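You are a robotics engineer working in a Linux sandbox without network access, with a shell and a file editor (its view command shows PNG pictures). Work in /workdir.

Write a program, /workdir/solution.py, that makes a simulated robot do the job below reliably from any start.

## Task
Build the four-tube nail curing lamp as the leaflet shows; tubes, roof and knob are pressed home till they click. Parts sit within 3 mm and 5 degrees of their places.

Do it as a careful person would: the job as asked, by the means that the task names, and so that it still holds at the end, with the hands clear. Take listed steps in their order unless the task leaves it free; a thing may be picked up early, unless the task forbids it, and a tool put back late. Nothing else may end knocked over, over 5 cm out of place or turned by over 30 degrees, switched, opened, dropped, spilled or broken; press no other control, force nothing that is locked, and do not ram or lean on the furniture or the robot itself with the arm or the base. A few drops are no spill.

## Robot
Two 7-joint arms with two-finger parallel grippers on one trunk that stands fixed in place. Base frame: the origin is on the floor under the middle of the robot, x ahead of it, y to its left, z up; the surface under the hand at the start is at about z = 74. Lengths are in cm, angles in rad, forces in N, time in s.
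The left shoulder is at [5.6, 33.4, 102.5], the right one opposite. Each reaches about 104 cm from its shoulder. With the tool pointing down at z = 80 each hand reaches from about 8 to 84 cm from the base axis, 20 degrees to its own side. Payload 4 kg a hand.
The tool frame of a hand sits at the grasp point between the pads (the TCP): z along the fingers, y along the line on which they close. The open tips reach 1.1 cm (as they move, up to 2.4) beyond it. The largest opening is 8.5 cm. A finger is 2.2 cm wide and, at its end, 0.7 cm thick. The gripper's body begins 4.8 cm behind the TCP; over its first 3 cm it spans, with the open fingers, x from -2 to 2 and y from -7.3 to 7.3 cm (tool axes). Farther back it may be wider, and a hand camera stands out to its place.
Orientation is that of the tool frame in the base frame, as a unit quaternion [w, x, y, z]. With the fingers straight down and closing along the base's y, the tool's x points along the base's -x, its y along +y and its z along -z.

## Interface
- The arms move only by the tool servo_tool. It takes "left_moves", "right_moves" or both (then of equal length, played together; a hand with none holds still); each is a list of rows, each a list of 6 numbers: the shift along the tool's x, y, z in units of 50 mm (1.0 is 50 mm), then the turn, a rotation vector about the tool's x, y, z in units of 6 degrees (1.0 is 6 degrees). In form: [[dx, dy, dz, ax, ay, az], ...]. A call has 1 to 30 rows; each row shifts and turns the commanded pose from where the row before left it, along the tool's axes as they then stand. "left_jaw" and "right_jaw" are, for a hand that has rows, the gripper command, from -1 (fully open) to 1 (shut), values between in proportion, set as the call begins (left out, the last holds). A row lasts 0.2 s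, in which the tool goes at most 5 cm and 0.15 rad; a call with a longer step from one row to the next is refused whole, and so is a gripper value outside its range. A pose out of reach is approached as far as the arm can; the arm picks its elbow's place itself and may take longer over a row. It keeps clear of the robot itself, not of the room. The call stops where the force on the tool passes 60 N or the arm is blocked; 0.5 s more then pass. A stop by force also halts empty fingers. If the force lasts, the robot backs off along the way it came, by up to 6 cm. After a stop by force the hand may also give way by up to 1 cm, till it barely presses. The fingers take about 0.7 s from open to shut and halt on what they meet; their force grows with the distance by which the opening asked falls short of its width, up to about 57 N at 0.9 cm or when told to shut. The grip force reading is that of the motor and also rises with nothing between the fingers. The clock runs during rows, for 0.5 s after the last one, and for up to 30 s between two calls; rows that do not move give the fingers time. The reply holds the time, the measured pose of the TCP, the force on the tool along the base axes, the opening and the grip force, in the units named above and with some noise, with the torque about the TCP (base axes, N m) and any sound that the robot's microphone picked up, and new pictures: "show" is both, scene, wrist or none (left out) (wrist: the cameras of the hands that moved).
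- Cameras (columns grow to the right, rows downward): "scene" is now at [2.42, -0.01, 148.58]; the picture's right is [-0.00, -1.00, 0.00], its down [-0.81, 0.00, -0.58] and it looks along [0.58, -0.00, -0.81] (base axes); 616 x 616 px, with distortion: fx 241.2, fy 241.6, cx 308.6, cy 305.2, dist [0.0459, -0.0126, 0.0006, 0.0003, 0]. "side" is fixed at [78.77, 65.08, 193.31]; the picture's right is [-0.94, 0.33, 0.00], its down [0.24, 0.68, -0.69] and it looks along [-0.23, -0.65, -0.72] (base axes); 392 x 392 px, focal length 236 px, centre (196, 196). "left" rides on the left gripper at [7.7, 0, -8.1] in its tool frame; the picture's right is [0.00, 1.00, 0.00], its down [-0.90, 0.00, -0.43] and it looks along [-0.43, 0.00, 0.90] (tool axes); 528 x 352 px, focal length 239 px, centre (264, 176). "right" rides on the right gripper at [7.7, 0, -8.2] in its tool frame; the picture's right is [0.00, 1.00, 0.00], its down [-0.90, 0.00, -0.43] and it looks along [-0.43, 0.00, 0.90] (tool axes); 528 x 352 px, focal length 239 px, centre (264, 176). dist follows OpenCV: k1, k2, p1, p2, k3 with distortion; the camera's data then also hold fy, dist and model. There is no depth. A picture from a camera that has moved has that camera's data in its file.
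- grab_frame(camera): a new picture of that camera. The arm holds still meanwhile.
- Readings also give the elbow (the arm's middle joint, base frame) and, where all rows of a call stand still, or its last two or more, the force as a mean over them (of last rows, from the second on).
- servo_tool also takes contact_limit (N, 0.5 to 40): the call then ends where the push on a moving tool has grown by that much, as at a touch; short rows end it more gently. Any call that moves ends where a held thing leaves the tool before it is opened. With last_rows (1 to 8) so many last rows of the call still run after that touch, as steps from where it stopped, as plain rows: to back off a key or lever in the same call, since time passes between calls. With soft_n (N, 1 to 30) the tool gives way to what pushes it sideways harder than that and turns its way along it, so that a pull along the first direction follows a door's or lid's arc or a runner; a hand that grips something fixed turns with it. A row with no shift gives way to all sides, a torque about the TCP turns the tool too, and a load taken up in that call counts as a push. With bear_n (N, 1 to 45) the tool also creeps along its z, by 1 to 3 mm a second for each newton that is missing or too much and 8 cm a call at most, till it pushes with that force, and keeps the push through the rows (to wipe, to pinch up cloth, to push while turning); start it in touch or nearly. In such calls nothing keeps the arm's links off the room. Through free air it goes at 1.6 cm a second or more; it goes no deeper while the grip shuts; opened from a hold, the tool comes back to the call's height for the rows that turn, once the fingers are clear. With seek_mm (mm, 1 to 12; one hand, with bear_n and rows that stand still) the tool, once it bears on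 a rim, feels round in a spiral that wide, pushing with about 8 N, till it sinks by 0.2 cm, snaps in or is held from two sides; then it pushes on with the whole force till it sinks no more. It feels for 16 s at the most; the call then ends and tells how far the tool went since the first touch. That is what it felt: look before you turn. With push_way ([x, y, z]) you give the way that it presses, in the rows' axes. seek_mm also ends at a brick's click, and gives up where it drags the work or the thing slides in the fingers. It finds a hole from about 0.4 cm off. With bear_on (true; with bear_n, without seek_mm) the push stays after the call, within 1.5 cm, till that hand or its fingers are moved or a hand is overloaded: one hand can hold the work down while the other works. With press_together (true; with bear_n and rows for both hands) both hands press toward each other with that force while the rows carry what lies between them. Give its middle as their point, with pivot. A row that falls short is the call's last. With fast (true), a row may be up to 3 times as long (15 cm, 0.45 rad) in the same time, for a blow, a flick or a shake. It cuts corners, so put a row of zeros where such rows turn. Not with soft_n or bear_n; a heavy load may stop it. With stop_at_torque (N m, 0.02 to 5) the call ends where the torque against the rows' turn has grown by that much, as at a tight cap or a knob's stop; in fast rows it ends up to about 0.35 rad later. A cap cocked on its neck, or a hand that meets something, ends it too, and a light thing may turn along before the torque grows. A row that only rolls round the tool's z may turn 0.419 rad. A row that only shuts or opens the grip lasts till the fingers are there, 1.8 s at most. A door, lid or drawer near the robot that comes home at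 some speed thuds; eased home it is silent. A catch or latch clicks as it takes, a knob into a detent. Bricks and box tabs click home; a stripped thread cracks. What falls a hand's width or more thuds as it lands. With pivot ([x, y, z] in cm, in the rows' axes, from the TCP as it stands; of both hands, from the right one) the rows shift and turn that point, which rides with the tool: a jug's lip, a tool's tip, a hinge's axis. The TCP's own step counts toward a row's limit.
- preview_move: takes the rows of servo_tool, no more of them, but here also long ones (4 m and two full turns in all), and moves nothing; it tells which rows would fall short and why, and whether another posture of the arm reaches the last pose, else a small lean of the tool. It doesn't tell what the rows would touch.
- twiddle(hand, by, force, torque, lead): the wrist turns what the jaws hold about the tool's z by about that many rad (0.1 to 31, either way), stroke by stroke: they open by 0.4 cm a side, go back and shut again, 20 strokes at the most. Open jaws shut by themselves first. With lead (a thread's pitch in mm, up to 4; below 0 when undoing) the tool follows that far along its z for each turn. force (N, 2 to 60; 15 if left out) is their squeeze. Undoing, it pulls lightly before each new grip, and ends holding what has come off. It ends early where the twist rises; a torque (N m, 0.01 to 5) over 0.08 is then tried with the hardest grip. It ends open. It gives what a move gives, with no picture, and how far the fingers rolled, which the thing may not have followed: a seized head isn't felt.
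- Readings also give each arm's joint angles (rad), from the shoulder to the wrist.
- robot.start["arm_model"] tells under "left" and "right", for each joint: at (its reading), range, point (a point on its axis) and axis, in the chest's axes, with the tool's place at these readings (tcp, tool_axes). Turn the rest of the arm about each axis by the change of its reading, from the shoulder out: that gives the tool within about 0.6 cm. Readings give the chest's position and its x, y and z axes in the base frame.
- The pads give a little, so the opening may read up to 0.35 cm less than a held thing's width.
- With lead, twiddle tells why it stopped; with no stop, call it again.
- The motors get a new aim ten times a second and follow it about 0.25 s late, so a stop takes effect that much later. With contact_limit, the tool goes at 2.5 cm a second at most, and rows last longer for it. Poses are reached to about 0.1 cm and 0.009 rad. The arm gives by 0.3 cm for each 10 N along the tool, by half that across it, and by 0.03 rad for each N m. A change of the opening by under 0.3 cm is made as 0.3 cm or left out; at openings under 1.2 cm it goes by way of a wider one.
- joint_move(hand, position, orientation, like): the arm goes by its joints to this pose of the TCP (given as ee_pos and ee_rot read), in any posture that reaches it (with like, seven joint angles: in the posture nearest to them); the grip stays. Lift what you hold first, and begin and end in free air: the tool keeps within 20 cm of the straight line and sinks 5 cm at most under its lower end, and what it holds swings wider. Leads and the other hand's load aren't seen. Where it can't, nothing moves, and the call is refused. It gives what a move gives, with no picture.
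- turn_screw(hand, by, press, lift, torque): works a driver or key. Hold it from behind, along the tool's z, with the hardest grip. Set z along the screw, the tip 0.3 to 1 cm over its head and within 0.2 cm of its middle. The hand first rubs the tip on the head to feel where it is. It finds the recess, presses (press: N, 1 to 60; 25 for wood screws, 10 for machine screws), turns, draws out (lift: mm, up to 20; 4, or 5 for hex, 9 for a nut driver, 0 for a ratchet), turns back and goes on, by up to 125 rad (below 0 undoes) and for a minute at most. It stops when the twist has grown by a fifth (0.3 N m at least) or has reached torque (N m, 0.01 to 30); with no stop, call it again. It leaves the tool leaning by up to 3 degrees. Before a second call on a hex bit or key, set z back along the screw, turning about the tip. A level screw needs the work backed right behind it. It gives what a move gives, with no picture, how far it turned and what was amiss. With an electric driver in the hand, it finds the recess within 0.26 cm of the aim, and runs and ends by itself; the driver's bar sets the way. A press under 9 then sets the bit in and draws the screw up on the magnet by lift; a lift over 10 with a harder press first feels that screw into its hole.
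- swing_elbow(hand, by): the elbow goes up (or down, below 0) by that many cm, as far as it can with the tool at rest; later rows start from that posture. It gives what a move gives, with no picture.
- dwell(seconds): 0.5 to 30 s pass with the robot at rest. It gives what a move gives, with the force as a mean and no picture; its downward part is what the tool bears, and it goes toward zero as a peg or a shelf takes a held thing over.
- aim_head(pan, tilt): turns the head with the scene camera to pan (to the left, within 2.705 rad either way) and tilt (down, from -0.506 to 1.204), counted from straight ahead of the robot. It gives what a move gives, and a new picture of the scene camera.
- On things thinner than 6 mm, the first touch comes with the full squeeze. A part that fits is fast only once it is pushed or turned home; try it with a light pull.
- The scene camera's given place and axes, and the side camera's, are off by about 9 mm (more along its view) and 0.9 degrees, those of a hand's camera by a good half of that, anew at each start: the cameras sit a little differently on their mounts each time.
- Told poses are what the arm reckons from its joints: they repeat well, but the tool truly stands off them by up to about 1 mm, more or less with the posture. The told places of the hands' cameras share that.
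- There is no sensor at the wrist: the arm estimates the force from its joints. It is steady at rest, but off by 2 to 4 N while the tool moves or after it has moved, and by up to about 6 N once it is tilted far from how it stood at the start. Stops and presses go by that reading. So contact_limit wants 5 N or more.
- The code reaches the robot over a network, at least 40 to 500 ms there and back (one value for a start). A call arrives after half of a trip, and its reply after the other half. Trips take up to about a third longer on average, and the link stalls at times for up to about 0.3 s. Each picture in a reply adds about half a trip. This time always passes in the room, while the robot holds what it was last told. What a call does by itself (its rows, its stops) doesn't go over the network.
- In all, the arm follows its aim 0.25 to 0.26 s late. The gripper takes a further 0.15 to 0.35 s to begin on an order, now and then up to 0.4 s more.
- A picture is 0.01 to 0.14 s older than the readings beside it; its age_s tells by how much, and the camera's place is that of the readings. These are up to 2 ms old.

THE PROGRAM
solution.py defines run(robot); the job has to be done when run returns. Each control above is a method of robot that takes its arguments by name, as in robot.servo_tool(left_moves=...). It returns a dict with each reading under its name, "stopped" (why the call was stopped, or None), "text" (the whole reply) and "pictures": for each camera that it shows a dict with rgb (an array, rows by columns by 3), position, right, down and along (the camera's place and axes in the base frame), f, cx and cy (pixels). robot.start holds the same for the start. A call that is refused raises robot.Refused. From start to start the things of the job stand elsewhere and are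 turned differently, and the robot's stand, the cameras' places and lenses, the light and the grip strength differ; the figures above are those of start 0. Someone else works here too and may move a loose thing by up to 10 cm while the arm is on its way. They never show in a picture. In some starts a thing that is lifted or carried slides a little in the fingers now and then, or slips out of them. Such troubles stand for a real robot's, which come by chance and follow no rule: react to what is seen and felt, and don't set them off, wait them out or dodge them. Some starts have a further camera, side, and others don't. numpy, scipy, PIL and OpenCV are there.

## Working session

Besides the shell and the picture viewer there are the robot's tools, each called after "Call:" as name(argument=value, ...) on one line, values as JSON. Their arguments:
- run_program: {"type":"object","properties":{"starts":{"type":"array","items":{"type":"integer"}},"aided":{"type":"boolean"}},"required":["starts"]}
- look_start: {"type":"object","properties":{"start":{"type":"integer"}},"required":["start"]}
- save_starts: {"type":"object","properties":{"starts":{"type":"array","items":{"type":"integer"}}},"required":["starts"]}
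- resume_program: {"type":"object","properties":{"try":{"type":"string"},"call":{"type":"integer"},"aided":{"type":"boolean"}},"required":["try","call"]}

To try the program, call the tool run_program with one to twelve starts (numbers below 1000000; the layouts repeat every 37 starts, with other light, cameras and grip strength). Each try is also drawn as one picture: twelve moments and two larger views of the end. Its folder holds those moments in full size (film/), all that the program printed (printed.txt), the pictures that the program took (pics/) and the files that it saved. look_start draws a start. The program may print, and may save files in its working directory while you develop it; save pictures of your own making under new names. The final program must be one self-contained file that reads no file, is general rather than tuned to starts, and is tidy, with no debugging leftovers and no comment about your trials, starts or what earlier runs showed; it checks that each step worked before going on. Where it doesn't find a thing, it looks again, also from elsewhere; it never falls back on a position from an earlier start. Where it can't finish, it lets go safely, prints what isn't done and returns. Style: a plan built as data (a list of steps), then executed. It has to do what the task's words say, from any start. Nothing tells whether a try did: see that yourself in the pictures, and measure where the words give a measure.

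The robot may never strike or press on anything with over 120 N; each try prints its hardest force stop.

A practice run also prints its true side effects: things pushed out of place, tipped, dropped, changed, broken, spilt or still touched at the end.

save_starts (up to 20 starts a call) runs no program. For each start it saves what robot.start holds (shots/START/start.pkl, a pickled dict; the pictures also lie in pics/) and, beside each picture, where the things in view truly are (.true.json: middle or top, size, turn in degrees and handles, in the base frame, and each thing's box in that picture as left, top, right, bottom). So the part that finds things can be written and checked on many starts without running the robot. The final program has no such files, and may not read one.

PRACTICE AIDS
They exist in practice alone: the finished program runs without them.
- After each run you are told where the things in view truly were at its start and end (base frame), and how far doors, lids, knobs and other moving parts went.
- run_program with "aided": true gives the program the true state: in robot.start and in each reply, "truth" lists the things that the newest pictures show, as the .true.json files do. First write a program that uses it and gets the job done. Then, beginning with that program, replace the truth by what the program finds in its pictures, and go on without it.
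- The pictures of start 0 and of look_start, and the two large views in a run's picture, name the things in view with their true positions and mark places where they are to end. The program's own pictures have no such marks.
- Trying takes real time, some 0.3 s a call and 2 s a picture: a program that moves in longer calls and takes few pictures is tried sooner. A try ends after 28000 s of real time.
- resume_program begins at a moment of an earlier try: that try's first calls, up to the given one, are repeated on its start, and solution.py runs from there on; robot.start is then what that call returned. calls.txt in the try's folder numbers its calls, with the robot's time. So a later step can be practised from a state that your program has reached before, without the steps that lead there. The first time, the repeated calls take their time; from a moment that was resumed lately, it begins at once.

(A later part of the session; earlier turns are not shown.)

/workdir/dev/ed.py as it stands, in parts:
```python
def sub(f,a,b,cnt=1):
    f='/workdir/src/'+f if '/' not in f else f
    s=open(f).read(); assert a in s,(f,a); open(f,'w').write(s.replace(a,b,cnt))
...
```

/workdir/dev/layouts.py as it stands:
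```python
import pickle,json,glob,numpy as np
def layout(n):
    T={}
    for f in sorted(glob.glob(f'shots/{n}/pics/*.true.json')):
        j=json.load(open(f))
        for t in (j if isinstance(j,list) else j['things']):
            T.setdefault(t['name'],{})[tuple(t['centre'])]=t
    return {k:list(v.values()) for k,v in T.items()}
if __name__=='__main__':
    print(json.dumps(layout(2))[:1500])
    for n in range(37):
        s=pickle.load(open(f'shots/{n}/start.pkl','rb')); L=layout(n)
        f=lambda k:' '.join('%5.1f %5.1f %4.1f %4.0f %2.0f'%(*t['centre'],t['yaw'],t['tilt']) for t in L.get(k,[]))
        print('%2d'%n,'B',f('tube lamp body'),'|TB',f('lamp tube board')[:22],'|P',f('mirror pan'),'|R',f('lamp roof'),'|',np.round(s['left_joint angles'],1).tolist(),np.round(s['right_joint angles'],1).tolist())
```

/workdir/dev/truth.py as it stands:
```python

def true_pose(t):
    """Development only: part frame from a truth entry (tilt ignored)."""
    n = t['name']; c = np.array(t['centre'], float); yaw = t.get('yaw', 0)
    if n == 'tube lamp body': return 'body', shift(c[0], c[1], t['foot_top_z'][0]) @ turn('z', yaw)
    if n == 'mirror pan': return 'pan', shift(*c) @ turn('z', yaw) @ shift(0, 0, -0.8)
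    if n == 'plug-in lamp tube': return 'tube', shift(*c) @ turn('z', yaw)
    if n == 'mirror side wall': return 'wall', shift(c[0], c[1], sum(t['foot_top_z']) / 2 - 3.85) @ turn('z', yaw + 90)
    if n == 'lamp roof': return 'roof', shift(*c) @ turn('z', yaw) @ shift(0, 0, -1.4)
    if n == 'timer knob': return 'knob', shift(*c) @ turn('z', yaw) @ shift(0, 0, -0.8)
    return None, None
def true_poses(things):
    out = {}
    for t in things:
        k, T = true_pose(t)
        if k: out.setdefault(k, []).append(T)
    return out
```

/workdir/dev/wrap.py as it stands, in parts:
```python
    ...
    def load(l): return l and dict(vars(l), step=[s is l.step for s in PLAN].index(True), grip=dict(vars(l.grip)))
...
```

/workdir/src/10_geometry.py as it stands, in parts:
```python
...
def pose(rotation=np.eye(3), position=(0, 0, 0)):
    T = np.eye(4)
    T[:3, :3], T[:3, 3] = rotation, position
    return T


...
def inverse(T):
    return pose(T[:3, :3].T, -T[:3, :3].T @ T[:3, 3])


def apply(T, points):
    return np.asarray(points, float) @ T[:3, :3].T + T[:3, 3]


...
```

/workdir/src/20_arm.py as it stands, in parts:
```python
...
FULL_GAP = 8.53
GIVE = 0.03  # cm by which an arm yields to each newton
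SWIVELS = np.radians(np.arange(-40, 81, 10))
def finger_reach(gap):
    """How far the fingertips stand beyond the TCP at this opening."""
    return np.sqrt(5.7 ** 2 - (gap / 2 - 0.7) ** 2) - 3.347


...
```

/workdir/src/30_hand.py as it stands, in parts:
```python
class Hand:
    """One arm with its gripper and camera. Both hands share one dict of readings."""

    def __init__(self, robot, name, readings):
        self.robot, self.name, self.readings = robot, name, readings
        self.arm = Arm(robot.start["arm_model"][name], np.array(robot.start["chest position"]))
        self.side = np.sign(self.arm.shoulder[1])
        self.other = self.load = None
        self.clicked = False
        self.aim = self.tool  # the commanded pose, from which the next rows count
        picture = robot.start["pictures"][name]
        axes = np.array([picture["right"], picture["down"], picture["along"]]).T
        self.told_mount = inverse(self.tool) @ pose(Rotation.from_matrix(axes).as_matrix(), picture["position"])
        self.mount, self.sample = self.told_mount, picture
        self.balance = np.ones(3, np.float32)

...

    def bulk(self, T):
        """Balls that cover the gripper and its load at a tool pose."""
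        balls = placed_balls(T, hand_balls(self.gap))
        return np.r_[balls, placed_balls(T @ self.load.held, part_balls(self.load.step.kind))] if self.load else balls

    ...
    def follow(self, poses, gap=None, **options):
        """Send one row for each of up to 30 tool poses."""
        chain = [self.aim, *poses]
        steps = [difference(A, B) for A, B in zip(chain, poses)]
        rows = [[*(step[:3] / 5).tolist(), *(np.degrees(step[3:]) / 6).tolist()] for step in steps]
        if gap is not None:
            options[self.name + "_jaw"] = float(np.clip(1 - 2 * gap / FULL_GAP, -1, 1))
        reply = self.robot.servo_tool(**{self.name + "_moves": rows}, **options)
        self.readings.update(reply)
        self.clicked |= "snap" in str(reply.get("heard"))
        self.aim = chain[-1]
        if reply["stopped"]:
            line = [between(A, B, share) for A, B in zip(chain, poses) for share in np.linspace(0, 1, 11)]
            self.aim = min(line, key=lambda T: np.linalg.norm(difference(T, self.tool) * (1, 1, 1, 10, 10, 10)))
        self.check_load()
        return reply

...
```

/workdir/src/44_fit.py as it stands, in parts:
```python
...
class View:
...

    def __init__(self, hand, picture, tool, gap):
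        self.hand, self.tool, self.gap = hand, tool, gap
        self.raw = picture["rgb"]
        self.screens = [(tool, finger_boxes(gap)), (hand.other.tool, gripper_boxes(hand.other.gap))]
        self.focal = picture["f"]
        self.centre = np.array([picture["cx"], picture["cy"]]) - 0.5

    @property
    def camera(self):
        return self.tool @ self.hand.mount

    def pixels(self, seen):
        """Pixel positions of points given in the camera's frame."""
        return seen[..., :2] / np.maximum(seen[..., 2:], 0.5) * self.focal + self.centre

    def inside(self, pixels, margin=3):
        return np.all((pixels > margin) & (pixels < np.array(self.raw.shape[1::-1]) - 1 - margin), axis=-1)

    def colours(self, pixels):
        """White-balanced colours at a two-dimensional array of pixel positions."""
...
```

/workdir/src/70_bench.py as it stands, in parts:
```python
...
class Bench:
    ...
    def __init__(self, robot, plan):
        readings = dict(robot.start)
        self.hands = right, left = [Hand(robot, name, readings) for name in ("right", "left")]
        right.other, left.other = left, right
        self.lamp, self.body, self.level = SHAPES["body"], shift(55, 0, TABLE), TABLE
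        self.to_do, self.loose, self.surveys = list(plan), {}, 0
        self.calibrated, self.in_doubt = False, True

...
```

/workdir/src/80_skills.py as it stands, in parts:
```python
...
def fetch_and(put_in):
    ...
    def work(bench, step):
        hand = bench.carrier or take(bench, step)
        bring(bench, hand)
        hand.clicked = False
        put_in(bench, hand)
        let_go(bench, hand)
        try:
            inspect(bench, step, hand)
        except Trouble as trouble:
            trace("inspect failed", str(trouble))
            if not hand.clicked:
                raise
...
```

```bash
cd /workdir && for s in 14 4; do sed -n '/===== stand in the left wall/,$p' runs/024_start$s/out.txt | grep -v "slid \|route\|recognise\|kept [wrk]" | cut -c1-150; done
```

```text
253 551.1 ===== stand in the left wall 
259 561.9 part wall [ 70.59  26.17  74.75] h2.2 t0.1 ERR [-0.01 -0.03 -0.05] 0.2 tilt 0.1/0
270 587.4   kept body sup 0.72 n316 ERR [ 0.06 -0.00 -0.07] -0.5
270 587.4   shifted body sup 0.75 n324 ERR [ 0.04 -0.03 -0.06] -0.3
270 587.4   relate body sup 0.75 n315 ERR [ 0.05  0.00 -0.07] -0.5
270 587.4   relate wall sup 0.80 n285 [ 0.00  0.04 -0.06][ 0.22 -0.02 -0.05] ERR [ 0.05  0.00 -0.07] 0.3 tilt 0.2/0
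273 592.7   relate body sup 0.69 n238 ERR [ 0.06 -0.00 -0.05] -0.5
273 592.7   relate wall sup 0.72 n256 [ 0.01  0.00  0.00][ 0.01 -0.01  0.01] ERR [ 0.09 -0.03 -0.04] 0.3 tilt 0.3/0
275 596.1 poke [ 0.00  0.00  0.00] [-0.04  0.18  1.14] [-0.41 -1.17  3.80]  False 
278 599.8 poke [-0.12  0.00  0.00] [-0.24  0.09  1.20] [-0.72 -1.24  2.80]  False 
281 603.5 poke [ 0.12  0.00  0.00] [ 0.03  0.11  1.15] [ 1.08 -3.42  3.60]  False 
285 609.1 poke [ 0.00 -0.17  0.00] [-0.03 -0.13  0.02] [ 0.82 -2.99  2.50]  False 
287 611.4 released [-0.30 -3.09  1.00] [-0.08  0.01  0.00][-0.01  0.12 -0.15] 
292 617.7   kept body sup 0.67 n761 ERR [ 0.08 -0.09 -0.02] -0.3
292 617.7   shifted body sup 0.70 n742 ERR [ 0.08 -0.12  0.00] -0.0
292 617.7   relate body sup 0.72 n386 ERR [ 0.09 -0.08 -0.06] -0.3
292 617.7   relate wall sup 0.78 n279 [ 0.01  0.03 -0.06][-0.06 -0.06 -0.06] ERR [ 0.15 -0.15  0.07] 0.3 tilt 0.1/0
292 617.7 inspect wall sup 0.78 n279 [ 0.05 -0.08  0.14][ 0.12  0.03  0.66] ERR [ 0.15 -0.15  0.07] 0.3 tilt 0.1/0
292 617.7 ===== stand in the right wall 
297 635.1 part wall [ 65.58  25.98  74.75] h2.3 t0.1 ERR [-0.02 -0.01 -0.05] 0.3 tilt 0.1/0
311 669.5   kept body sup 0.86 n570 ERR [ 0.02 -0.07 -0.04] -0.4
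311 669.5   shifted body sup 0.86 n570 ERR [ 0.02 -0.08 -0.05] -0.5
311 669.5   relate body sup 0.87 n570 ERR [ 0.02 -0.06 -0.04] -0.4
311 669.5   relate wall sup 0.84 n275 [-0.00  0.00  0.00][ 0.06 -0.01  0.02] ERR [-0.02  0.07  0.01] -0.4 tilt 0.3/0
314 674.2   relate body sup 0.80 n438 ERR [ 0.02 -0.09 -0.07] -0.5
314 674.2   relate wall sup 0.81 n266 [ 0.00  0.00  0.00][ 0.05 -0.03 -0.04] ERR [ 0.01  0.07 -0.01] -0.4 tilt 0.3/0
317 679.7 poke [ 0.00  0.00  0.00] [-0.02  0.04  0.05] [ 1.98 -2.40  2.60]  False 
319 681.9 released [ 0.51 -1.96 -1.30] [ 0.00 -0.02 -0.00][ 0.05 -0.00 -0.07] 
324 687.9   kept body sup 0.61 n1111 ERR [ 0.02 -0.09 -0.06] -0.5
324 687.9   shifted body sup 0.61 n1106 ERR [ 0.00 -0.09 -0.06] -0.5
324 687.9   relate body sup 0.83 n647 ERR [ 0.02 -0.07 -0.04] -0.5
324 687.9   relate wall sup 0.73 n398 [-0.04  0.03  0.03][-0.16  0.37  0.15] ERR [ 0.33 -0.02 -0.00] -0.1 tilt 0.8/6
324 687.9 inspect wall sup 0.73 n398 [ 0.60 -0.07  0.03][-0.17  0.74  0.32] ERR [ 0.33 -0.02 -0.00] -0.1 tilt 0.8/6
324 687.9 inspect failed it sits beside its place 
324 687.9 TROUBLE it sits beside its place 
330 702.5 part wall [37.57 -5.49 75.10] h-174.4 t0.9 ERR [ 0.27 -0.54 -0.00] -0.4 tilt 0.9/6
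339 719.2   kept body sup 0.70 n555 ERR [-0.04 -0.09 -0.01] -0.3
339 719.2   shifted body sup 0.72 n552 ERR [-0.06 -0.08 -0.03] -0.2
339 719.2   relate body sup 0.81 n558 ERR [-0.05 -0.10 -0.02] -0.2
339 719.2   relate wall sup 0.84 n251 [ 0.01 -0.05  0.13][-0.15 -0.05  0.15] ERR [-0.02 -0.05  0.04] 0.4 tilt 0.2/0
342 723.9   relate body sup 0.82 n383 ERR [-0.01 -0.08 -0.05] -0.2
342 723.9   relate wall sup 0.78 n242 [ 0.00 -0.02  0.12][-0.01  0.01 -0.02] ERR [-0.00 -0.02  0.04] -0.2 tilt 0.3/0
345 729.6 poke [ 0.00  0.00  0.00] [ 0.05 -0.07  0.13] [ 2.13  0.18  2.50] STOP the force on the tool cha False 
347 731.8 released [ 1.92  0.11  1.70] [ 0.05 -0.03 -0.00][-0.21 -0.07  0.02] 
352 737.9   kept body sup 0.75 n1090 ERR [ 0.02 -0.09 -0.11] -0.2
352 737.9   shifted body sup 0.75 n1090 ERR [ 0.02 -0.09 -0.10] -0.1
352 737.9   relate body sup 0.83 n732 ERR [-0.02 -0.11  0.00] -0.2
352 737.9   relate wall sup 0.83 n409 [ 0.03 -0.06  0.18][-0.10 -0.21  0.10] ERR [ 0.13 -0.10  0.04] -0.0 tilt 1.1/0
352 737.9 inspect wall sup 0.83 n409 [ 0.14 -0.04  0.04][-0.14 -1.06  0.11] ERR [ 0.13 -0.10  0.04] -0.0 tilt 1.1/0
352 737.9 ===== press on the roof 
358 747.9 part roof [ 66.07 -34.85  74.70] h90.8 t0.3 ERR [ 0.05  0.03 -0.10] -0.2 tilt 0.3/0
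368 770.6   kept body sup 0.75 n344 ERR [-0.01 -0.06 -0.04] -0.2
368 770.6   shifted body sup 0.75 n345 ERR [ 0.00 -0.04 -0.05] -0.2
368 770.6   relate body sup 0.75 n345 ERR [ 0.01 -0.05 -0.04] -0.2
368 770.6   relate roof sup 0.91 n217 [-0.00  0.01  0.01][ 0.07 -0.04  0.06] ERR [ 0.03  0.01 -0.06] -0.1 tilt 0.0/0
371 774.9   relate body sup 0.77 n306 ERR [ 0.02 -0.04 -0.06] -0.2
371 774.9   relate roof sup 0.91 n217 [ 0.00 -0.00 -0.00][ 0.03 -0.05 -0.03] ERR [-0.02 -0.04 -0.02] -0.1 tilt 0.1/0
374 779.3 poke [ 0.00 -0.03  0.00] [-0.02 -0.02  0.14] [ 1.10  0.89  3.40]  False 
375 781.3 press 20 [-0.06 -0.03  0.12] [  5.61   3.75  18.30] [-1.12 -1.09 -0.30] False 
376 783.3 press 28 [-0.01 -0.01 -0.00] [  9.14   5.80  27.60] [-1.02 -1.10 -0.40] True 
378 786.7 released [ 0.77  0.63 -0.10] [ 0.00 -0.01 -0.00][ 0.10 -0.05 -0.05] 
383 792.4   kept body sup 0.81 n680 ERR [ 0.01 -0.06 -0.04] -0.2
383 792.4   shifted body sup 0.81 n680 ERR [ 0.01 -0.06 -0.04] -0.2
383 792.4   relate body sup 0.79 n355 ERR [-0.01 -0.05 -0.04] -0.2
383 792.4   relate roof sup 0.87 n321 [-0.03  0.00 -0.00][-0.11 -0.09  0.06] ERR [ 0.02 -0.05 -0.05] -0.0 tilt 0.4/0
383 792.4 inspect roof sup 0.87 n321 [ 0.02 -0.01 -0.01][ 0.32  0.28  0.16] ERR [ 0.02 -0.05 -0.05] -0.0 tilt 0.4/0
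383 792.4 ===== press on the timer knob 
389 804.6 part knob [ 68.58  12.61  74.76] h-0.0 t0.0 ERR [-0.01 -0.02 -0.04] 88.0 tilt 0.0/0
400 827.8   kept body sup 0.68 n719 ERR [-0.02 -0.02 -0.10] -0.3
400 827.8   shifted body sup 0.70 n714 ERR [ 0.02 -0.01 -0.08] -0.7
400 827.8   relate body sup 0.79 n712 ERR [ 0.00  0.02 -0.06] -0.4
400 827.8   relate knob sup 0.84 n68 [-0.02  0.02  0.02][ 0.16  0.16  0.00] ERR [ 0.06  0.00  0.06] -47.2 tilt 2.5/0
403 832.2   relate body sup 0.77 n652 ERR [ 0.01  0.01 -0.03] -0.4
403 832.2   relate knob sup 0.83 n68 [-0.02  0.02  0.04][-0.06 -0.06 -0.00] ERR [ 0.06 -0.02  0.02] -47.4 tilt 0.1/2
406 837.4 poke [ 0.00  0.00  0.00] [-0.01  0.07  0.23] [-0.47 -1.66  2.70]  False 
407 839.4 press 20 [ 0.01  0.06  0.11] [ 3.16 -8.65 21.50] [-0.04 -0.40 -0.30] True 
409 842.1 released [-1.99 -1.81 -2.10] [ 0.01  0.04  0.01][ 0.30  0.56  0.26] 
414 847.4   kept body sup 0.70 n767 ERR [ 0.01  0.02 -0.08] -0.4
414 847.4   shifted body sup 0.71 n768 ERR [ 0.01  0.02 -0.09] -0.6
414 847.4   relate body sup 0.82 n766 ERR [ 0.02  0.04 -0.07] -0.5
414 847.4   relate knob sup 0.90 n95 [-0.01  0.06  0.03][ 0.12  0.17  0.00] ERR [ 0.08  0.02  0.06] -47.4 tilt 0.4/0
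414 847.4 inspect knob sup 0.90 n95 [ 0.01  0.04  0.13][ 0.21  0.34  0.01] ERR [ 0.08  0.02  0.06] -47.4 tilt 0.4/0
414 847.4 ===== [] 
243 437.7 ===== stand in the left wall 
249 458.4 part wall [ 66.01  20.93  74.76] h-0.2 t0.2 ERR [ 0.01 -0.07 -0.04] -0.2 tilt 0.2/0
260 483.2   kept body sup 0.79 n327 ERR [-0.02 -0.04 -0.05] -0.5
260 483.2   shifted body sup 0.79 n326 ERR [-0.01 -0.04 -0.04] -0.4
260 483.2   relate body sup 0.80 n327 ERR [-0.04 -0.05 -0.05] -0.4
260 483.2   relate wall sup 0.76 n268 [ 0.00 -0.04  0.00][-0.36  0.03 -0.07] ERR [-0.03 -0.09 -0.03] -0.4 tilt 0.2/0
263 488.5   relate body sup 0.76 n261 ERR [-0.01 -0.03 -0.04] -0.4
263 488.5   relate wall sup 0.77 n264 [ 0.00  0.00  0.01][-0.62  0.01 -0.09] ERR [ 0.01 -0.04  0.02] -0.7 tilt 0.2/0
266 494.2 poke [ 0.00  0.00  0.00] [ 0.04  0.03  0.05] [ 0.26 -2.59  3.20]  False 
268 496.4 released [ 0.84 -1.78  1.60] [ 0.00  0.04 -0.07][ 0.15 -0.21 -0.21] 
273 503.1   kept body sup 0.76 n622 ERR [-0.01 -0.09 -0.04] -0.4
273 503.1   shifted body sup 0.75 n624 ERR [-0.01 -0.09 -0.04] -0.4
273 503.1   relate body sup 0.74 n339 ERR [-0.01 -0.10 -0.04] -0.4
273 503.1   relate wall sup 0.81 n296 [-0.01 -0.04  0.03][-0.10  0.01 -0.12] ERR [ 0.00 -0.15 -0.04] -0.4 tilt 0.1/0
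273 503.1 inspect wall sup 0.81 n296 [-0.03 -0.03  0.00][ 0.01  0.09  0.03] ERR [ 0.00 -0.15 -0.04] -0.4 tilt 0.1/0
273 503.1 ===== stand in the right wall 
278 513.2 part wall [ 70.97  20.96  74.76] h-0.1 t0.1 ERR [-0.03 -0.04 -0.04] -0.1 tilt 0.1/0
289 534.4   kept body sup 0.75 n733 ERR [-0.07 -0.01 -0.05] -0.3
289 534.4   shifted body sup 0.75 n733 ERR [-0.08  0.01 -0.05] -0.2
289 534.4   relate body sup 0.82 n733 ERR [-0.08 -0.04 -0.05] -0.3
289 534.4   relate wall sup 0.82 n260 [ 0.01 -0.00  0.01][-0.01  0.00 -0.08] ERR [ 0.03 -0.07 -0.03] -0.5 tilt 0.0/0
292 539.7   relate body sup 0.79 n470 ERR [-0.05 -0.05 -0.07] -0.2
292 539.7   relate wall sup 0.74 n226 [ 0.00  0.03  0.01][ 0.24 -0.02  0.04] ERR [ 0.00  0.00 -0.04] -0.4 tilt 0.2/0
295 545.3 poke [ 0.00  0.00  0.00] [ 0.07  0.07  0.03] [-0.36 -1.91  2.90]  False 
297 547.5 released [-0.07 -1.60  1.50] [-0.00  0.02 -0.00][ 0.07  0.13  0.18] 
302 553.8   kept body sup 0.71 n1094 ERR [-0.05 -0.01 -0.04] -0.2
302 553.8   shifted body sup 0.71 n1094 ERR [-0.05 -0.01 -0.04] -0.2
302 553.8   relate body sup 0.80 n703 ERR [-0.08 -0.07 -0.04] -0.3
302 553.8   relate wall sup 0.78 n392 [-0.06 -0.08  0.15][-0.07  0.26 -0.00] ERR [ 0.01  0.01  0.07] -0.6 tilt 0.3/0
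302 553.8 inspect wall sup 0.78 n392 [ 0.05  0.03  0.11][ 0.23 -0.10 -0.28] ERR [ 0.01  0.01  0.07] -0.6 tilt 0.3/0
302 553.8 ===== press on the roof 
308 569.9 part roof [ 63.90 -42.98  74.71] h94.8 t0.2 ERR [-0.08  0.01 -0.09] -0.2 tilt 0.2/0
319 601.9   kept body sup 0.66 n429 ERR [-0.05  0.02 -0.03] -0.3
319 601.9   shifted body sup 0.67 n429 ERR [-0.05  0.06 -0.05] -0.2
319 601.9   relate body sup 0.68 n429 ERR [-0.04  0.05 -0.04] -0.3
319 601.9   relate roof sup 0.81 n223 [-0.00 -0.01  0.01][-0.05  0.07  0.04] ERR [-0.00  0.02 -0.12] -0.1 tilt 0.2/0
322 607.2   relate body sup 0.71 n337 ERR [-0.02  0.06 -0.05] -0.3
322 607.2   relate roof sup 0.88 n223 [-0.00 -0.01  0.01][ 0.01 -0.00  0.01] ERR [ 0.08 -0.04 -0.12] -0.1 tilt 0.2/0
325 612.0 poke [ 0.00 -0.03  0.00] [-0.01 -0.01  0.11] [ 0.00 -0.10  2.20]  False 
326 614.0 press 20 [-0.01  0.04  0.09] [ 2.47 -2.95 17.80] [-0.46 -1.81  1.30] False 
327 616.0 press 28 [ 0.05 -0.00 -0.01] [ 3.34 -6.33 24.20] [-0.56 -1.91  1.40] True 
329 619.3 released [-1.30  0.17 -0.90] [-0.06  0.01  0.01][-0.20  0.05 -0.20] 
334 624.6   kept body sup 0.80 n736 ERR [-0.03  0.06 -0.05] -0.2
334 624.6   shifted body sup 0.80 n737 ERR [-0.04  0.06 -0.05] -0.1
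334 624.6   relate body sup 0.77 n396 ERR [-0.03  0.06 -0.05] -0.2
334 624.6   relate roof sup 0.88 n337 [ 0.00  0.00  0.00][-0.06 -0.03  0.02] ERR [ 0.02  0.06 -0.06] -0.1 tilt 0.3/0
334 624.6 inspect roof sup 0.88 n337 [-0.01 -0.01 -0.01][ 0.24 -0.17  0.05] ERR [ 0.02  0.06 -0.06] -0.1 tilt 0.3/0
334 624.6 ===== press on the timer knob 
342 646.6 part knob [ 68.51   7.49  74.76] h0.0 t0.0 ERR [ 0.01  0.01 -0.04] 90.0 tilt 0.0/0
351 664.0   kept body sup 0.84 n485 ERR [-0.01  0.02 -0.01] -0.2
351 664.0   shifted body sup 0.84 n485 ERR [-0.01  0.01 -0.00] -0.2
351 664.0   relate body sup 0.87 n485 ERR [ 0.00  0.01 -0.02] -0.2
351 664.0   relate knob sup 0.82 n62 [-0.00  0.01  0.01][ 0.06  0.01  0.00] ERR [ 0.01  0.02 -0.01] 15.0 tilt 0.2/0
354 667.4   relate body sup 0.85 n459 ERR [-0.02  0.02 -0.03] -0.2
354 667.4   relate knob sup 0.79 n60 [-0.00 -0.00 -0.01][ 0.04 -0.00  0.00] ERR [-0.05  0.07 -0.04] 15.0 tilt 1.5/0
357 672.7 poke [ 0.00  0.00  0.00] [ 0.02  0.11  0.10] [-1.29 -0.33  4.10]  False 
358 674.8 press 20 [-0.01  0.17  0.06] [-0.49 -5.01 19.90] [-0.62  0.79  1.30] False 
359 676.8 press 28 [ 0.00  0.21 -0.01] [ 2.97 -7.94 27.80] [-0.62  0.99  1.30] True 
361 679.9 released [-1.31  0.37 -1.40] [-0.18 -0.00  0.13][-0.02 -1.07  0.05] 
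366 685.5   kept body sup 0.85 n485 ERR [ 0.00 -0.08 -0.02] -0.2
366 685.5   shifted body sup 0.85 n485 ERR [ 0.00 -0.08 -0.02] -0.2
366 685.5   relate body sup 0.86 n485 ERR [ 0.01 -0.08 -0.03] -0.2
366 685.5   relate knob sup 0.85 n95 [-0.00  0.01 -0.01][ 0.02 -0.08  0.00] ERR [ 0.06  0.05  0.02] 15.8 tilt 0.1/0
366 685.5 inspect knob sup 0.85 n95 [ 0.01  0.11  0.04][ 0.03 -0.14 -0.03] ERR [ 0.06  0.05  0.02] 15.8 tilt 0.1/0
366 685.5 ===== [] 
```

```bash
cd /workdir && python - <<'E'
exec(open('/workdir/dev/lib.py').read())
log=[e for e in pickle.load(open('runs/024_start25/log.pkl','rb')) if e[0]!='note' and 'refused' not in e[2]]
tool=lambda r,s:pose(Rotation.from_quat(np.roll(r[s+'_ee_rot'],-1)).as_matrix(),r[s+'_ee_pos'])
for c in (98,149,166,183,233):
    B=[true_poses(r['truth'])['body'][0] for n,k,r in log[:c+1] if 'body' in true_poses(r.get('truth',[]))][-1]
    for i in (c-1,c):
        r=log[i][2]; T=inverse(B)@tool(r,'right'); tip=apply(T,(0,0,finger_reach(0)))
        print(i,B[:2,3],tip,'x',T[:3,0],'z',T[:3,2],np.array(r['right_ft_force'])@B[:3,:3],np.array(r['right_wrist_torque'])@B[:3,:3],np.array(r['right_joint angles']))
E
cat dev/creep.py; python dev/creep.py 024_start25
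```

```text
97 [ 56.20 -13.00] [  2.66 -10.71   1.70] x [-0.01 -0.98 -0.21] z [ 0.00  0.21 -0.98] [ 0.69 -0.71  0.70] [-0.13  0.09  0.18] [ 0.27  1.32 -0.29  0.43  0.20  1.60 -0.38]
98 [ 56.20 -13.00] [ 2.57 -9.50  1.84] x [-0.01 -0.98 -0.20] z [ 0.00  0.20 -0.98] [ 0.67 -7.31  1.10] [ 0.09 -0.07  0.04] [ 0.25  1.26 -0.34  0.58  0.25  1.52 -0.42]
148 [ 56.00 -12.60] [  2.62 -10.19   1.58] x [-1.00 -0.00  0.00] z [-0.00  0.21 -0.98] [ 0.40 -0.01  0.70] [-0.22  0.16  0.12] [ 0.28  1.30 -0.30  0.49  0.23  1.57 -1.95]
149 [ 56.00 -12.60] [ 2.55 -9.38  1.87] x [-1.00 -0.00  0.00] z [-0.00  0.19 -0.98] [ 1.61 -8.46  1.60] [-0.36  0.33  0.08] [ 0.27  1.24 -0.31  0.61  0.22  1.50 -1.97]
165 [ 56.00 -12.60] [  2.71 -10.37   1.57] x [ 1.00  0.01  0.01] z [ 0.00  0.21 -0.98] [ 1.34  1.15  2.40] [-0.42  0.15  0.25] [ 0.28  1.30 -0.31  0.47  0.23  1.58  1.20]
166 [ 56.00 -12.60] [ 2.71 -9.37  1.77] x [ 1.00  0.01  0.00] z [-0.00  0.20 -0.98] [ 1.10 -5.84  1.10] [-0.54 -0.00 -0.10] [ 0.26  1.25 -0.35  0.59  0.26  1.51  1.17]
182 [ 56.00 -12.60] [  2.72 -10.36   1.47] x [ 1.00  0.00 -0.00] z [-0.00  0.21 -0.98] [ 0.92  0.57  1.90] [-0.26  0.12 -0.05] [ 0.27  1.31 -0.37  0.46  0.28  1.59  1.19]
183 [ 56.00 -12.60] [ 2.71 -9.39  1.74] x [ 1.00  0.00  0.00] z [ 0.00  0.20 -0.98] [ 3.22 -8.12  1.40] [-0.19  0.32  0.12] [ 0.25  1.25 -0.37  0.60  0.28  1.50  1.16]
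232 [ 55.50 -12.80] [  2.75 -10.75   1.75] x [-0.00 -0.98 -0.21] z [-0.00  0.21 -0.98] [ 1.49 -0.35  1.40] [-0.14  0.27  0.10] [ 0.27  1.30 -0.32  0.48  0.23  1.58 -0.38]
233 [ 55.50 -12.80] [ 2.72 -9.53  1.87] x [-0.00 -0.98 -0.20] z [-0.00  0.20 -0.98] [ 2.03 -4.87 -0.10] [-0.29  0.31 -0.06] [ 0.26  1.24 -0.32  0.63  0.23  1.49 -0.41]
exec(open('/workdir/dev/lib.py').read())
for d in sys.argv[1:]:
    log=[e for e in pickle.load(open('runs/'+d+'/log.pkl','rb')) if e[0]!='note' and 'refused' not in e[2]]
    acc=[]; out=[]
    for i,(n,k,r) in enumerate(log):
        P=true_poses(r.get('truth',[]))
        if 'pan' in P and 'body' in P:
            e=(inverse(P['body'][0])@P['pan'][0])[:3,3]-(0,-1.7,1.1)
            if np.abs(e).max()<0.8 and e[2]<0.2: acc.append((e[:2],P['body'][0][:2,3]))
        if (r.get('heard') or i==len(log)-1) and acc: out.append('%s@%s'%(acc[-1][0],acc[-1][1])); acc=[]
    print(d,' | '.join(out))
024_start25 [ 0.07 -0.10]@[ 56.30 -12.90] | [ 0.04 -0.00]@[ 56.10 -12.70] | [-0.13  0.00]@[ 55.60 -12.80] | [-0.06  0.00]@[ 55.50 -12.70] | [-0.06  0.00]@[ 55.50 -12.70]
```

```bash
cd /workdir && python - <<'E'
exec(open('/workdir/dev/lib.py').read())
log=[e for e in pickle.load(open('runs/024_start25/log.pkl','rb')) if e[0]!='note' and 'refused' not in e[2]]
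for i in (362,363,364,365,366):
    n,k,r=log[i]; print(i,n,{a:(np.array(b).sum(0) if 'moves' in a else b) for a,b in k.items()},r['right_ee_pos'],r['right_joint angles'],r['right_ft_force'],r['stopped']); 
print(log[364][2]['text'][:900])
E
cat src/46_find.py src/48_calibrate.py
```

```text
362 servo_tool {'right_moves': array([ 0.00,  0.00,  0.00,  0.00,  0.00,  0.00]), 'bear_n': 45, 'push_way': [0.003298073819947942, 0.000652912549388193, 0.9999943481911691]} [57.8, -12.79, 85.7] [0.133, 0.803, -0.445, 1.365, 0.372, 1.047, 0.97] [-6.8, -0.2, 43.7] None
363 servo_tool {'right_moves': array([-0.00, -0.00, -0.27,  0.00,  0.00,  0.00])} [57.84, -13.12, 85.69] [0.126, 0.799, -0.445, 1.37, 0.37, 1.045, 0.976] [-1.5, 0.6, 22.3] None
364 servo_tool {'right_moves': array([-0.00,  0.01, -1.05,  0.00,  0.00,  0.00])} [57.6, -13.3, 89.52] [0.117, 0.757, -0.463, 1.316, 0.342, 1.15, 1.0] [0.1, -0.4, 0.7] None
365 servo_tool {'right_moves': array([-0.00, -0.00, -0.27,  0.00,  0.00,  0.00])} [57.7, -13.28, 90.93] [0.117, 0.744, -0.466, 1.293, 0.335, 1.185, 1.007] [0.3, -0.2, -0.5] None
366 joint_move {'hand': 'right', 'position': [38.0, -46.0, 103.97020654652873], 'orientation': [6.123233995736766e-17, 1.0, 0.0, 0.0], 'like': [-1.412784554307263, 0.2631988220496678, -1.2805000932366868, 1.766078075811899, 0.26115162894537547, 1.307343944884421, 0.07255200085247145]} [38.02, -45.96, 103.94] [-1.323, 0.283, -1.183, 1.738, 0.274, 1.307, 0.082] [-0.9, 0.0, -0.6] None
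t: 771.5
left_ee_pos: [39.24, -13.32, 102.35]
left_ee_rot: [0.342, 0.0, 0.94, 0.0]
left_ft_force: [0.3, 0.0, 1.4]
left_wrist_torque: [-0.06, 0.2, -0.21]
left_finger_gap: 8.51
left_gripper_force: 0.0
left_joint angles: [0.916, 0.567, -0.6, 1.508, 1.073, 1.272, 1.3]
left_elbow: [20.1, 15.68, 138.09]
right_ee_pos: [57.6, -13.3, 89.52]
right_ee_rot: [-0.001, 0.693, 0.721, -0.003]
right_ft_force: [0.1, -0.4, 0.7]
right_wrist_torque: [0.08, -0.1, -0.03]
right_finger_gap: 1.41
right_gripper_force: 58.6
right_joint angles: [0.117, 0.757, -0.463, 1.316, 0.342, 1.15, 1.0]
right_elbow: [34.6, -30.29, 133.21]
right joints allow a turn about the tool's z of: [4.189, -2.443]
chest position: [-0.02, -0.0, 102.49]
chest axes: [[1.0, 0.0, 0.0], [0.0, 1.0, 0.0], [0.0, 0.0, 1.0]]


# ---------------------------------------------------------------- finding things by their colours

CELL = 0.25
WHITE, PLAIN, ROSE, VIOLET, BRASS, GREEN, BUSY = range(7)


def ramp(value, low, high):
    return np.clip((value - low) / (high - low), 0, 1)


def colour_classes(view):
    """For each pixel, how well it fits each of the colours; a last channel says that it is not hidden."""
    r, g, b = np.moveaxis(np.log(cv2.GaussianBlur(view.exact, (0, 0), 0.7) * view.hand.balance + 12), -1, 0)
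    light = np.minimum(np.minimum(r, g), b)
    plain = ramp(np.hypot(r - g, b - g), 0.13, 0.05)
    classes = np.stack([ramp(light - np.percentile(light, 97), -0.4, -0.1) * (0.5 + 0.5 * plain), plain,
                        ramp(r - g, 0.04, 0.13) * ramp(b - g, -0.13, -0.04) * ramp(r - b, -0.04, 0.03),
                        ramp(b - g, 0.15, 0.3) * ramp(r - g, -0.08, 0.02),
                        ramp(r - b, 0.35, 0.8), ramp(g - r, 0.03, 0.09),
                        ramp(np.hypot(*np.gradient(cv2.GaussianBlur(b, (0, 0), 1))), 0.015, 0.06), np.ones_like(r)])
    free = np.ones(r.shape, np.uint8)
    for box in finger_boxes(view.gap):
        corners = apply(inverse(view.hand.mount), list(itertools.product(*box.T)))
        cv2.fillConvexPoly(free, cv2.convexHull(view.pixels(corners).astype(np.int32)), 0)
    return (classes * free).astype(np.float32)


def area(x, y, z, colour, weight):
    """A mark: points spread over a level rectangle, which should (or with a weight below 0 should not) show a colour."""
    axes = [np.linspace(a, b, 1 + int(np.ceil(np.sqrt(1.5 * (b - a))))) for a, b in (x, y)]
    points = np.array(list(itertools.product(*axes)))
    return [(points, z, colour, weight / len(points))]


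def border(x, y, z, colour, weight):
    return [mark for xs, ys in (((x[0], x[0]), y), ((x[1], x[1]), y), (x, (y[0], y[0])), (x, (y[1], y[1])))
            for mark in area(xs, ys, z, colour, weight / 4)]


MARKS = {
    "body": area((-11.6, 11.6), (5.6, 9.9), 9.2, WHITE, 0.6) + area((-9, 9), (-10, -9), 1.1, WHITE, 0.2)
            + area((-9, 9), (-9, -1), 1.1, WHITE, 0.2) + area((-11, 11), (-11.5, -11.5), 1.1, WHITE, -0.3)
            + area((-13.2, -13.2), (-10, 0), 1.1, WHITE, -0.15) + area((13.2, 13.2), (-10, 0), 1.1, WHITE, -0.15)
            + border((-13, 13), (4.2, 11.3), 9.2, WHITE, -0.3),
    "pan": area((-9, 9), (-6.5, -6.5), 1.2, ROSE, 0.6) + area((-8.5, 8.5), (-3, 5.8), 0, PLAIN, 0.4)
           + border((-10.6, 10.6), (-8.3, 7.8), 0, PLAIN, -0.25) + border((-8.5, 8.5), (-9, -3.5), 1.2, ROSE, -0.6),
    "tube": area((-1.1, 1.1), (4.3, 6.1), 1, VIOLET, 0.6) + border((-2.7, 2.7), (2.2, 8.8), 1, VIOLET, -0.6)
            + area((-0.7, -0.7), (-7, 2), 0.6, PLAIN, 0.2) + area((0.7, 0.7), (-7, 2), 0.6, PLAIN, 0.2),
    "wall": area((0, 0), (-6.8, 6.8), 7.6, ROSE, 1) + border((-1.4, 1.4), (-8.2, 8.2), 7.6, ROSE, -1.2),
    "roof": border((-11.2, 11.2), (-6.2, 6.2), 1.2, ROSE, 0.6) + border((-6, 6), (-3.5, 3.5), 1.2, ROSE, 0.4)
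            + border((-12.8, 12.8), (-7.9, 7.9), 1.2, ROSE, -0.6),
    "knob": area((-0.7, 0.7), (-0.7, 0.7), 0.8, BRASS, 1) + area((-0.8, 0.8), (-0.8, 0.8), 0.8, BUSY, 0.6)
            + border((-2.3, 2.3), (-2.3, 2.3), 0.8, BRASS, -1) + border((-2.3, 2.3), (-2.3, 2.3), 0.8, BUSY, -0.8),
}
HEADINGS = {"body": range(0, 360, 4), "pan": range(0, 360, 3), "tube": range(0, 360, 5),
            "wall": range(0, 180, 3), "roof": range(0, 180, 4), "knob": (0,)}


def candidates(kind, views, level, centre, reach, count):
    """The most promising upright poses within reach of a centre, with their scores."""
    margin = int(18 / CELL)
    xs, ys = (np.arange(c - r - margin * CELL, c + r + margin * CELL, CELL) for c, r in zip(centre, reach))
    ground = np.stack([*np.meshgrid(xs, ys, indexing="ij"), np.full((len(xs), len(ys)), level)], axis=-1)
    maps = {}
    for z in {mark[1] for mark in MARKS[kind]}:
        total = sum(view.from_above(ground + z * UP) for view in views)
        maps[z] = total / np.maximum(total[-1], 1)
    size = np.array([len(xs), len(ys)]) - 2 * margin
    best, best_heading = np.full(size, -np.inf, np.float32), np.zeros(size)
    for angle in HEADINGS[kind]:
        score = np.zeros(size, np.float32)
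        for points, z, colour, weight in MARKS[kind]:
            for i, j in np.round(points @ turn("z", angle)[:2, :2].T / CELL).astype(int) + margin:
                score += np.float32(weight) * maps[z][colour, i:i + size[0], j:j + size[1]]
        best_heading[score > best] = angle
        best = np.maximum(best, score)
    found = []
    for _ in range(count):
        i, j = np.unravel_index(np.argmax(best), size)
        if best[i, j] > 0.2:
            found.append((best[i, j], shift(xs[i + margin], ys[j + margin], level) @ turn("z", best_heading[i, j])))
        cv2.circle(best, (int(j), int(i)), int(2 / CELL), 0, -1)
    return found


def table_outline(views, level):
    """The convex outline of the green table top."""
    ground = np.stack([*np.mgrid[0:130, -90:90], np.full((130, 180), level)], axis=-1)
    total = sum(view.from_above(ground) for view in views)
    green = (total[GREEN] > 0.5 * np.maximum(total[-1], 1)).astype(np.uint8)
    _, labels, stats, _ = cv2.connectedComponentsWithStats(cv2.erode(green, np.ones((2, 2))))
    large = np.flatnonzero(stats[1:, cv2.CC_STAT_AREA] > 60) + 1
    points = ground[np.isin(labels, large)] if len(large) else ground.reshape(-1, 3)
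    return cv2.convexHull(points[:, :2].astype(np.float32))


# ---------------------------------------------------------------- calibrating the hands' cameras

def balance_white(hand, view):
    """Take the flanks of the open fingers to be grey."""
    flanks = np.array(list(itertools.product([1.1], (-4.75, -4.6, -4.45, 4.45, 4.6, 4.75), np.arange(-2.3, 0.3, 0.1))))
    grey = view.colours(view.pixels(apply(inverse(hand.mount), flanks))[None])[0].mean(axis=0)
    hand.balance = hand.balance * grey.mean() / grey


def calibrate_on_fingers(hand, view):
    """Shift the camera on its mount until the open fingers show where they should."""
    hand.mount = hand.told_mount
    point, _, across, _, _ = visible_outline(SHAPES["fingers"], view.tool, view, ())
    light = np.log(cv2.GaussianBlur(view.exact[..., 1], (0, 0), 1.5) + 12)
    side, along = np.arange(-1.8, 1.81, 0.12), np.arange(-3, 3.01, 0.25)
    shifts = np.stack(np.meshgrid(side, side, along), axis=-1).reshape(-1, 1, 3)
    outer, inner = (cv2.remap(light, view.pixels(apply(inverse(hand.mount), point + by * across) - shifts).astype(np.float32),
                              None, cv2.INTER_LINEAR, borderMode=cv2.BORDER_REPLICATE) for by in (0.13, -0.13))
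    hand.mount = hand.mount @ shift(*shifts[np.argmax(np.clip(outer - inner, -0.3, 0.6).mean(axis=1)), 0])
    fingers = fit(Target(SHAPES["fingers"], view.tool, leeway(0.3, 0.3, 0.3, 0.3, 0.3, 0.3)), [view], 3)
    hand.mount = inverse(fingers.pose) @ view.camera
    return fingers.support


def calibrate_on_body(hand, views, body):
    """Adjust the camera's mount and the body's pose together; returns the pose and the worst view's support."""
    sigma = np.r_[leeway(3, 3, 3, 0.05, 0.05, 10), leeway(1, 1, 1, 0.6, 0.6, 0.6)]
    level = levelled(body)
    for spread in np.r_[7, 7, narrowing(6)]:
        parts = [edge_equations(SHAPES["body"], body, view, (), spread) for view in views]
        offsets, rows = [part[0] for part in parts], [np.c_[part[1], part[2]] for part in parts]
        for view in views:
            offset, _, by_camera, _ = edge_equations(SHAPES["fingers"], view.tool, view, (), min(spread, 3))
            offsets.append(offset)
            rows.append(np.c_[0 * by_camera, by_camera])
        J, offset = np.concatenate(rows), np.concatenate(offsets)
        strayed = np.r_[difference(level, body), difference(hand.told_mount, hand.mount)]
        step = np.linalg.solve(J.T @ J + np.diag(sigma ** -2), J.T @ offset - strayed / sigma ** 2)
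        body, hand.mount = body @ nudge(step[:6]), hand.mount @ nudge(step[6:])
    return body, min(part[3].mean() if len(part[3]) else 0 for part in parts)
```

```bash
cd /workdir && python - <<'E'
exec(open('/workdir/dev/lib.py').read())
tool=lambda r,s:pose(Rotation.from_quat(np.roll(r[s+'_ee_rot'],-1)).as_matrix(),r[s+'_ee_pos'])
for d in sorted(glob.glob('runs/024*')):
  log=[e for e in pickle.load(open(d+'/log.pkl','rb')) if e[0]!='note' and 'refused' not in e[2]]
  for i in range(1,len(log)-1):
    n,k,r=log[i]; n2,k2,r2=log[i+1]
    if 'bear_n' in k and 'bear_n' not in k2:
        s='left' if 'left_moves' in k else 'right'
        if s+'_moves' not in k2: continue
        w=tool(r,s)[:3,:3]@k['push_way']; mv=tool(r,s)[:3,:3]@np.array(k2[s+'_moves']).sum(0)[:3]*5
        f1,f2=-w@r[s+'_ft_force'],-w@r2[s+'_ft_force']; dt=w@(tool(r2,s)-tool(r,s))[:3,3]
        print(d[5:],i,k['bear_n'],'alongz %.2f'%k['push_way'][2],'F %.1f -> %.1f'%(f1,f2),'aim %.2f tool %.2f'%(w@mv,dt),'give %.3f'%((w@mv-dt)/(f2-f1)), r.get('heard') or '')
E
```

```text
024_start12 77 12 alongz 0.34 F 11.0 -> -0.9 aim -1.17 tool -0.45 give 0.060 
024_start12 81 12 alongz 0.34 F 11.3 -> -0.5 aim -1.16 tool -0.48 give 0.058 
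024_start12 87 20 alongz 0.34 F 19.4 -> 8.6 aim -0.60 tool -0.05 give 0.051 snap
024_start12 144 45 alongz 0.35 F 41.5 -> 28.6 aim -1.35 tool -0.02 give 0.103 
024_start14 81 28 alongz 0.34 F 28.7 -> 15.5 aim -0.84 tool -0.04 give 0.061 snap
024_start14 136 28 alongz 0.50 F 26.7 -> 14.8 aim -0.84 tool -0.17 give 0.056 snap
024_start14 191 28 alongz 0.42 F 27.6 -> 13.4 aim -0.84 tool -0.05 give 0.056 snap
024_start14 243 20 alongz 0.42 F 18.8 -> 4.1 aim -0.60 tool 0.00 give 0.041 snap
024_start14 376 28 alongz 1.00 F 27.6 -> 9.9 aim -0.84 tool 0.00 give 0.047 snap
024_start14 407 20 alongz 1.00 F 21.6 -> 12.2 aim -0.60 tool 0.00 give 0.064 snap
024_start25 80 28 alongz 0.35 F 26.6 -> 13.6 aim -0.84 tool -0.13 give 0.055 snap
024_start25 132 20 alongz 0.35 F 19.7 -> 9.6 aim -0.60 tool -0.03 give 0.057 snap
024_start25 216 20 alongz 0.43 F 19.1 -> 9.7 aim -0.60 tool -0.10 give 0.053 snap
024_start25 264 12 alongz 0.25 F 10.3 -> 3.9 aim -0.36 tool -0.01 give 0.055 snap
024_start25 362 45 alongz 1.00 F 43.8 -> 22.3 aim -1.35 tool 0.01 give 0.063 
024_start25 385 45 alongz 1.00 F 43.8 -> 21.0 aim -1.35 tool -0.03 give 0.058 
024_start25 408 45 alongz 1.00 F 43.1 -> 23.0 aim -1.35 tool -0.02 give 0.066 
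024_start4 81 28 alongz 0.34 F 27.2 -> 14.1 aim -0.84 tool -0.07 give 0.059 snap
024_start4 132 20 alongz 0.34 F 19.2 -> 10.8 aim -0.60 tool -0.02 give 0.069 snap
024_start4 182 20 alongz 0.42 F 19.1 -> 8.3 aim -0.60 tool 0.00 give 0.056 snap
024_start4 233 28 alongz 0.42 F 26.9 -> 17.7 aim -0.84 tool -0.24 give 0.066 snap
024_start4 327 28 alongz 1.00 F 24.2 -> 13.4 aim -0.84 tool 0.00 give 0.078 snap
024_start4 359 28 alongz 0.98 F 27.9 -> 16.5 aim -0.84 tool 0.00 give 0.073 snap
```

```bash
cd /workdir && grep -h " offer" runs/02[34]*/out.txt | cut -c10-80 && python - <<'E'
exec(open('/workdir/dev/ed.py').read())
sub('20_arm','GIVE = 0.03 ','GIVE = 0.055 ')
sub('30_hand','''Both hands share one dict of readings."""

    def __init__(self, robot, name, readings):
        self.robot, self.name, self.readings = robot, name, readings''','''Both hands share the readings and the sounds heard."""

    def __init__(self, robot, name, readings, sounds):
        self.robot, self.name, self.readings, self.sounds = robot, name, readings, sounds''')
sub('30_hand','''        self.clicked = False
''','')
sub('30_hand','''    def bulk(self, T):''','''    @property
    def clicked(self):
        return any("snap" in sound for sound in self.sounds)

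    def bulk(self, T):''')
sub('30_hand','''        self.clicked |= "snap" in str(reply.get("heard"))
''','''        self.sounds.append(str(reply.get("heard")))
''')
sub('70_bench','''        readings = dict(robot.start)
        self.hands = right, left = [Hand(robot, name, readings) for name in ("right", "left")]''','''        readings, sounds = dict(robot.start), []
        self.hands = right, left = [Hand(robot, name, readings, sounds) for name in ("right", "left")]''')
sub('80_skills','''        hand.clicked = False
''','''        hand.sounds.clear()
''')
E
cat dev/ed.py; grep -n "clicked" src/*.py | wc -l
```

```text
 offer [ 0.00  0.00  0.00] [-0.03 -0.19  0.10] [ -0.08 -10.26   2.80] F
 offer [ 0.00  0.00  0.00] [-0.03 -0.09  0.04] [ 1.32 -8.91  2.50] Fals
 offer [ 0.00  0.00  0.00] [-0.01 -0.18  0.06] [  1.33 -10.84   0.60] F
 offer [ 0.00  0.00  0.00] [-0.04 -0.17  0.04] [ 0.74 -9.16  0.20] Fals
 offer [ 0.00  0.00  0.00] [ 0.04 -0.11  0.09] [ -2.82 -11.20   4.90] F
 offer [ 0.00  0.00  0.00] [ 0.05 -0.12  0.08] [ -6.29 -12.07   3.80] F
 offer [ 0.00  0.00  0.00] [-0.00 -0.11  0.01] [ -2.06 -11.13   4.10] F
 offer [ 0.00  0.00  0.00] [ 0.07 -0.07  0.05] [ -1.46 -10.54   3.10] F
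 offer [ 0.00  0.00  0.00] [ 0.16 -1.10  0.01] [ -1.27 -11.00   1.90] F
 offer [ 0.00  0.00 -0.30] [ 0.07 -1.11 -0.27] [ -2.57 -11.31   2.40] F
 offer [ 0.00  0.00  0.30] [ 0.01 -0.01  0.26] [ -2.67 -12.11   1.40] F
 offer [ 0.00  0.00  0.00] [-0.01 -0.18  0.23] [ -4.87 -12.69   3.80] F
 offer [ 0.00  0.00  0.00] [ 0.00 -0.22  0.12] [  2.60 -10.47   3.50] F
 offer [ 0.00  0.00  0.00] [-0.01 -0.11  0.04] [  1.26 -11.19   1.20] F
 offer [ 0.00  0.00  0.00] [ 0.07 -0.21  0.13] [  2.13 -12.48   1.80] F
 offer [ 0.00  0.00  0.00] [-0.01 -0.24  0.09] [  1.51 -11.30   3.10] F
 offer [ 0.00  0.00  0.00] [-0.03 -0.11  0.15] [  2.88 -10.62   2.70] F
 offer [ 0.00  0.00  0.00] [ 0.11 -0.01  0.15] [ -1.14 -10.29  -1.40] F
 offer [ 0.00  0.00  0.00] [-0.12 -0.08  0.17] [  2.28 -10.50  -0.30] F
 offer [ 0.00  0.00  0.00] [ 0.09  0.01  0.12] [ -3.25 -10.30  -0.80] T
 offer [ 0.00  0.00  0.00] [-0.00 -0.20  0.09] [ -3.77 -12.91   5.80] F
 offer [ 0.00  0.00  0.00] [-0.03 -0.14  0.04] [ -4.57 -11.59   4.10] F
 offer [ 0.00  0.00  0.00] [-0.05 -0.11  0.03] [ -4.68 -11.00   2.80] F
 offer [ 0.00  0.00  0.00] [ 0.04 -0.16  0.05] [ -2.79 -12.07   4.80] F
def sub(f,a,b,cnt=1):
    f='/workdir/src/'+f if '/' not in f else f
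    s=open(f).read(); assert a in s,(f,a); open(f,'w').write(s.replace(a,b,cnt))
def cut(f,a,b,new):
    f='/workdir/src/'+f if '/' not in f else f
    s=open(f).read(); i=s.index(a); j=s.index(b,i) if b else len(s); open(f,'w').write(s[:i]+new+s[j:])
12Traceback (most recent call last):
  File "<stdin>", line 2, in <module>
  File "<string>", line 3, in sub
FileNotFoundError: [Errno 2] No such file or directory: '/workdir/src/20_arm'
```

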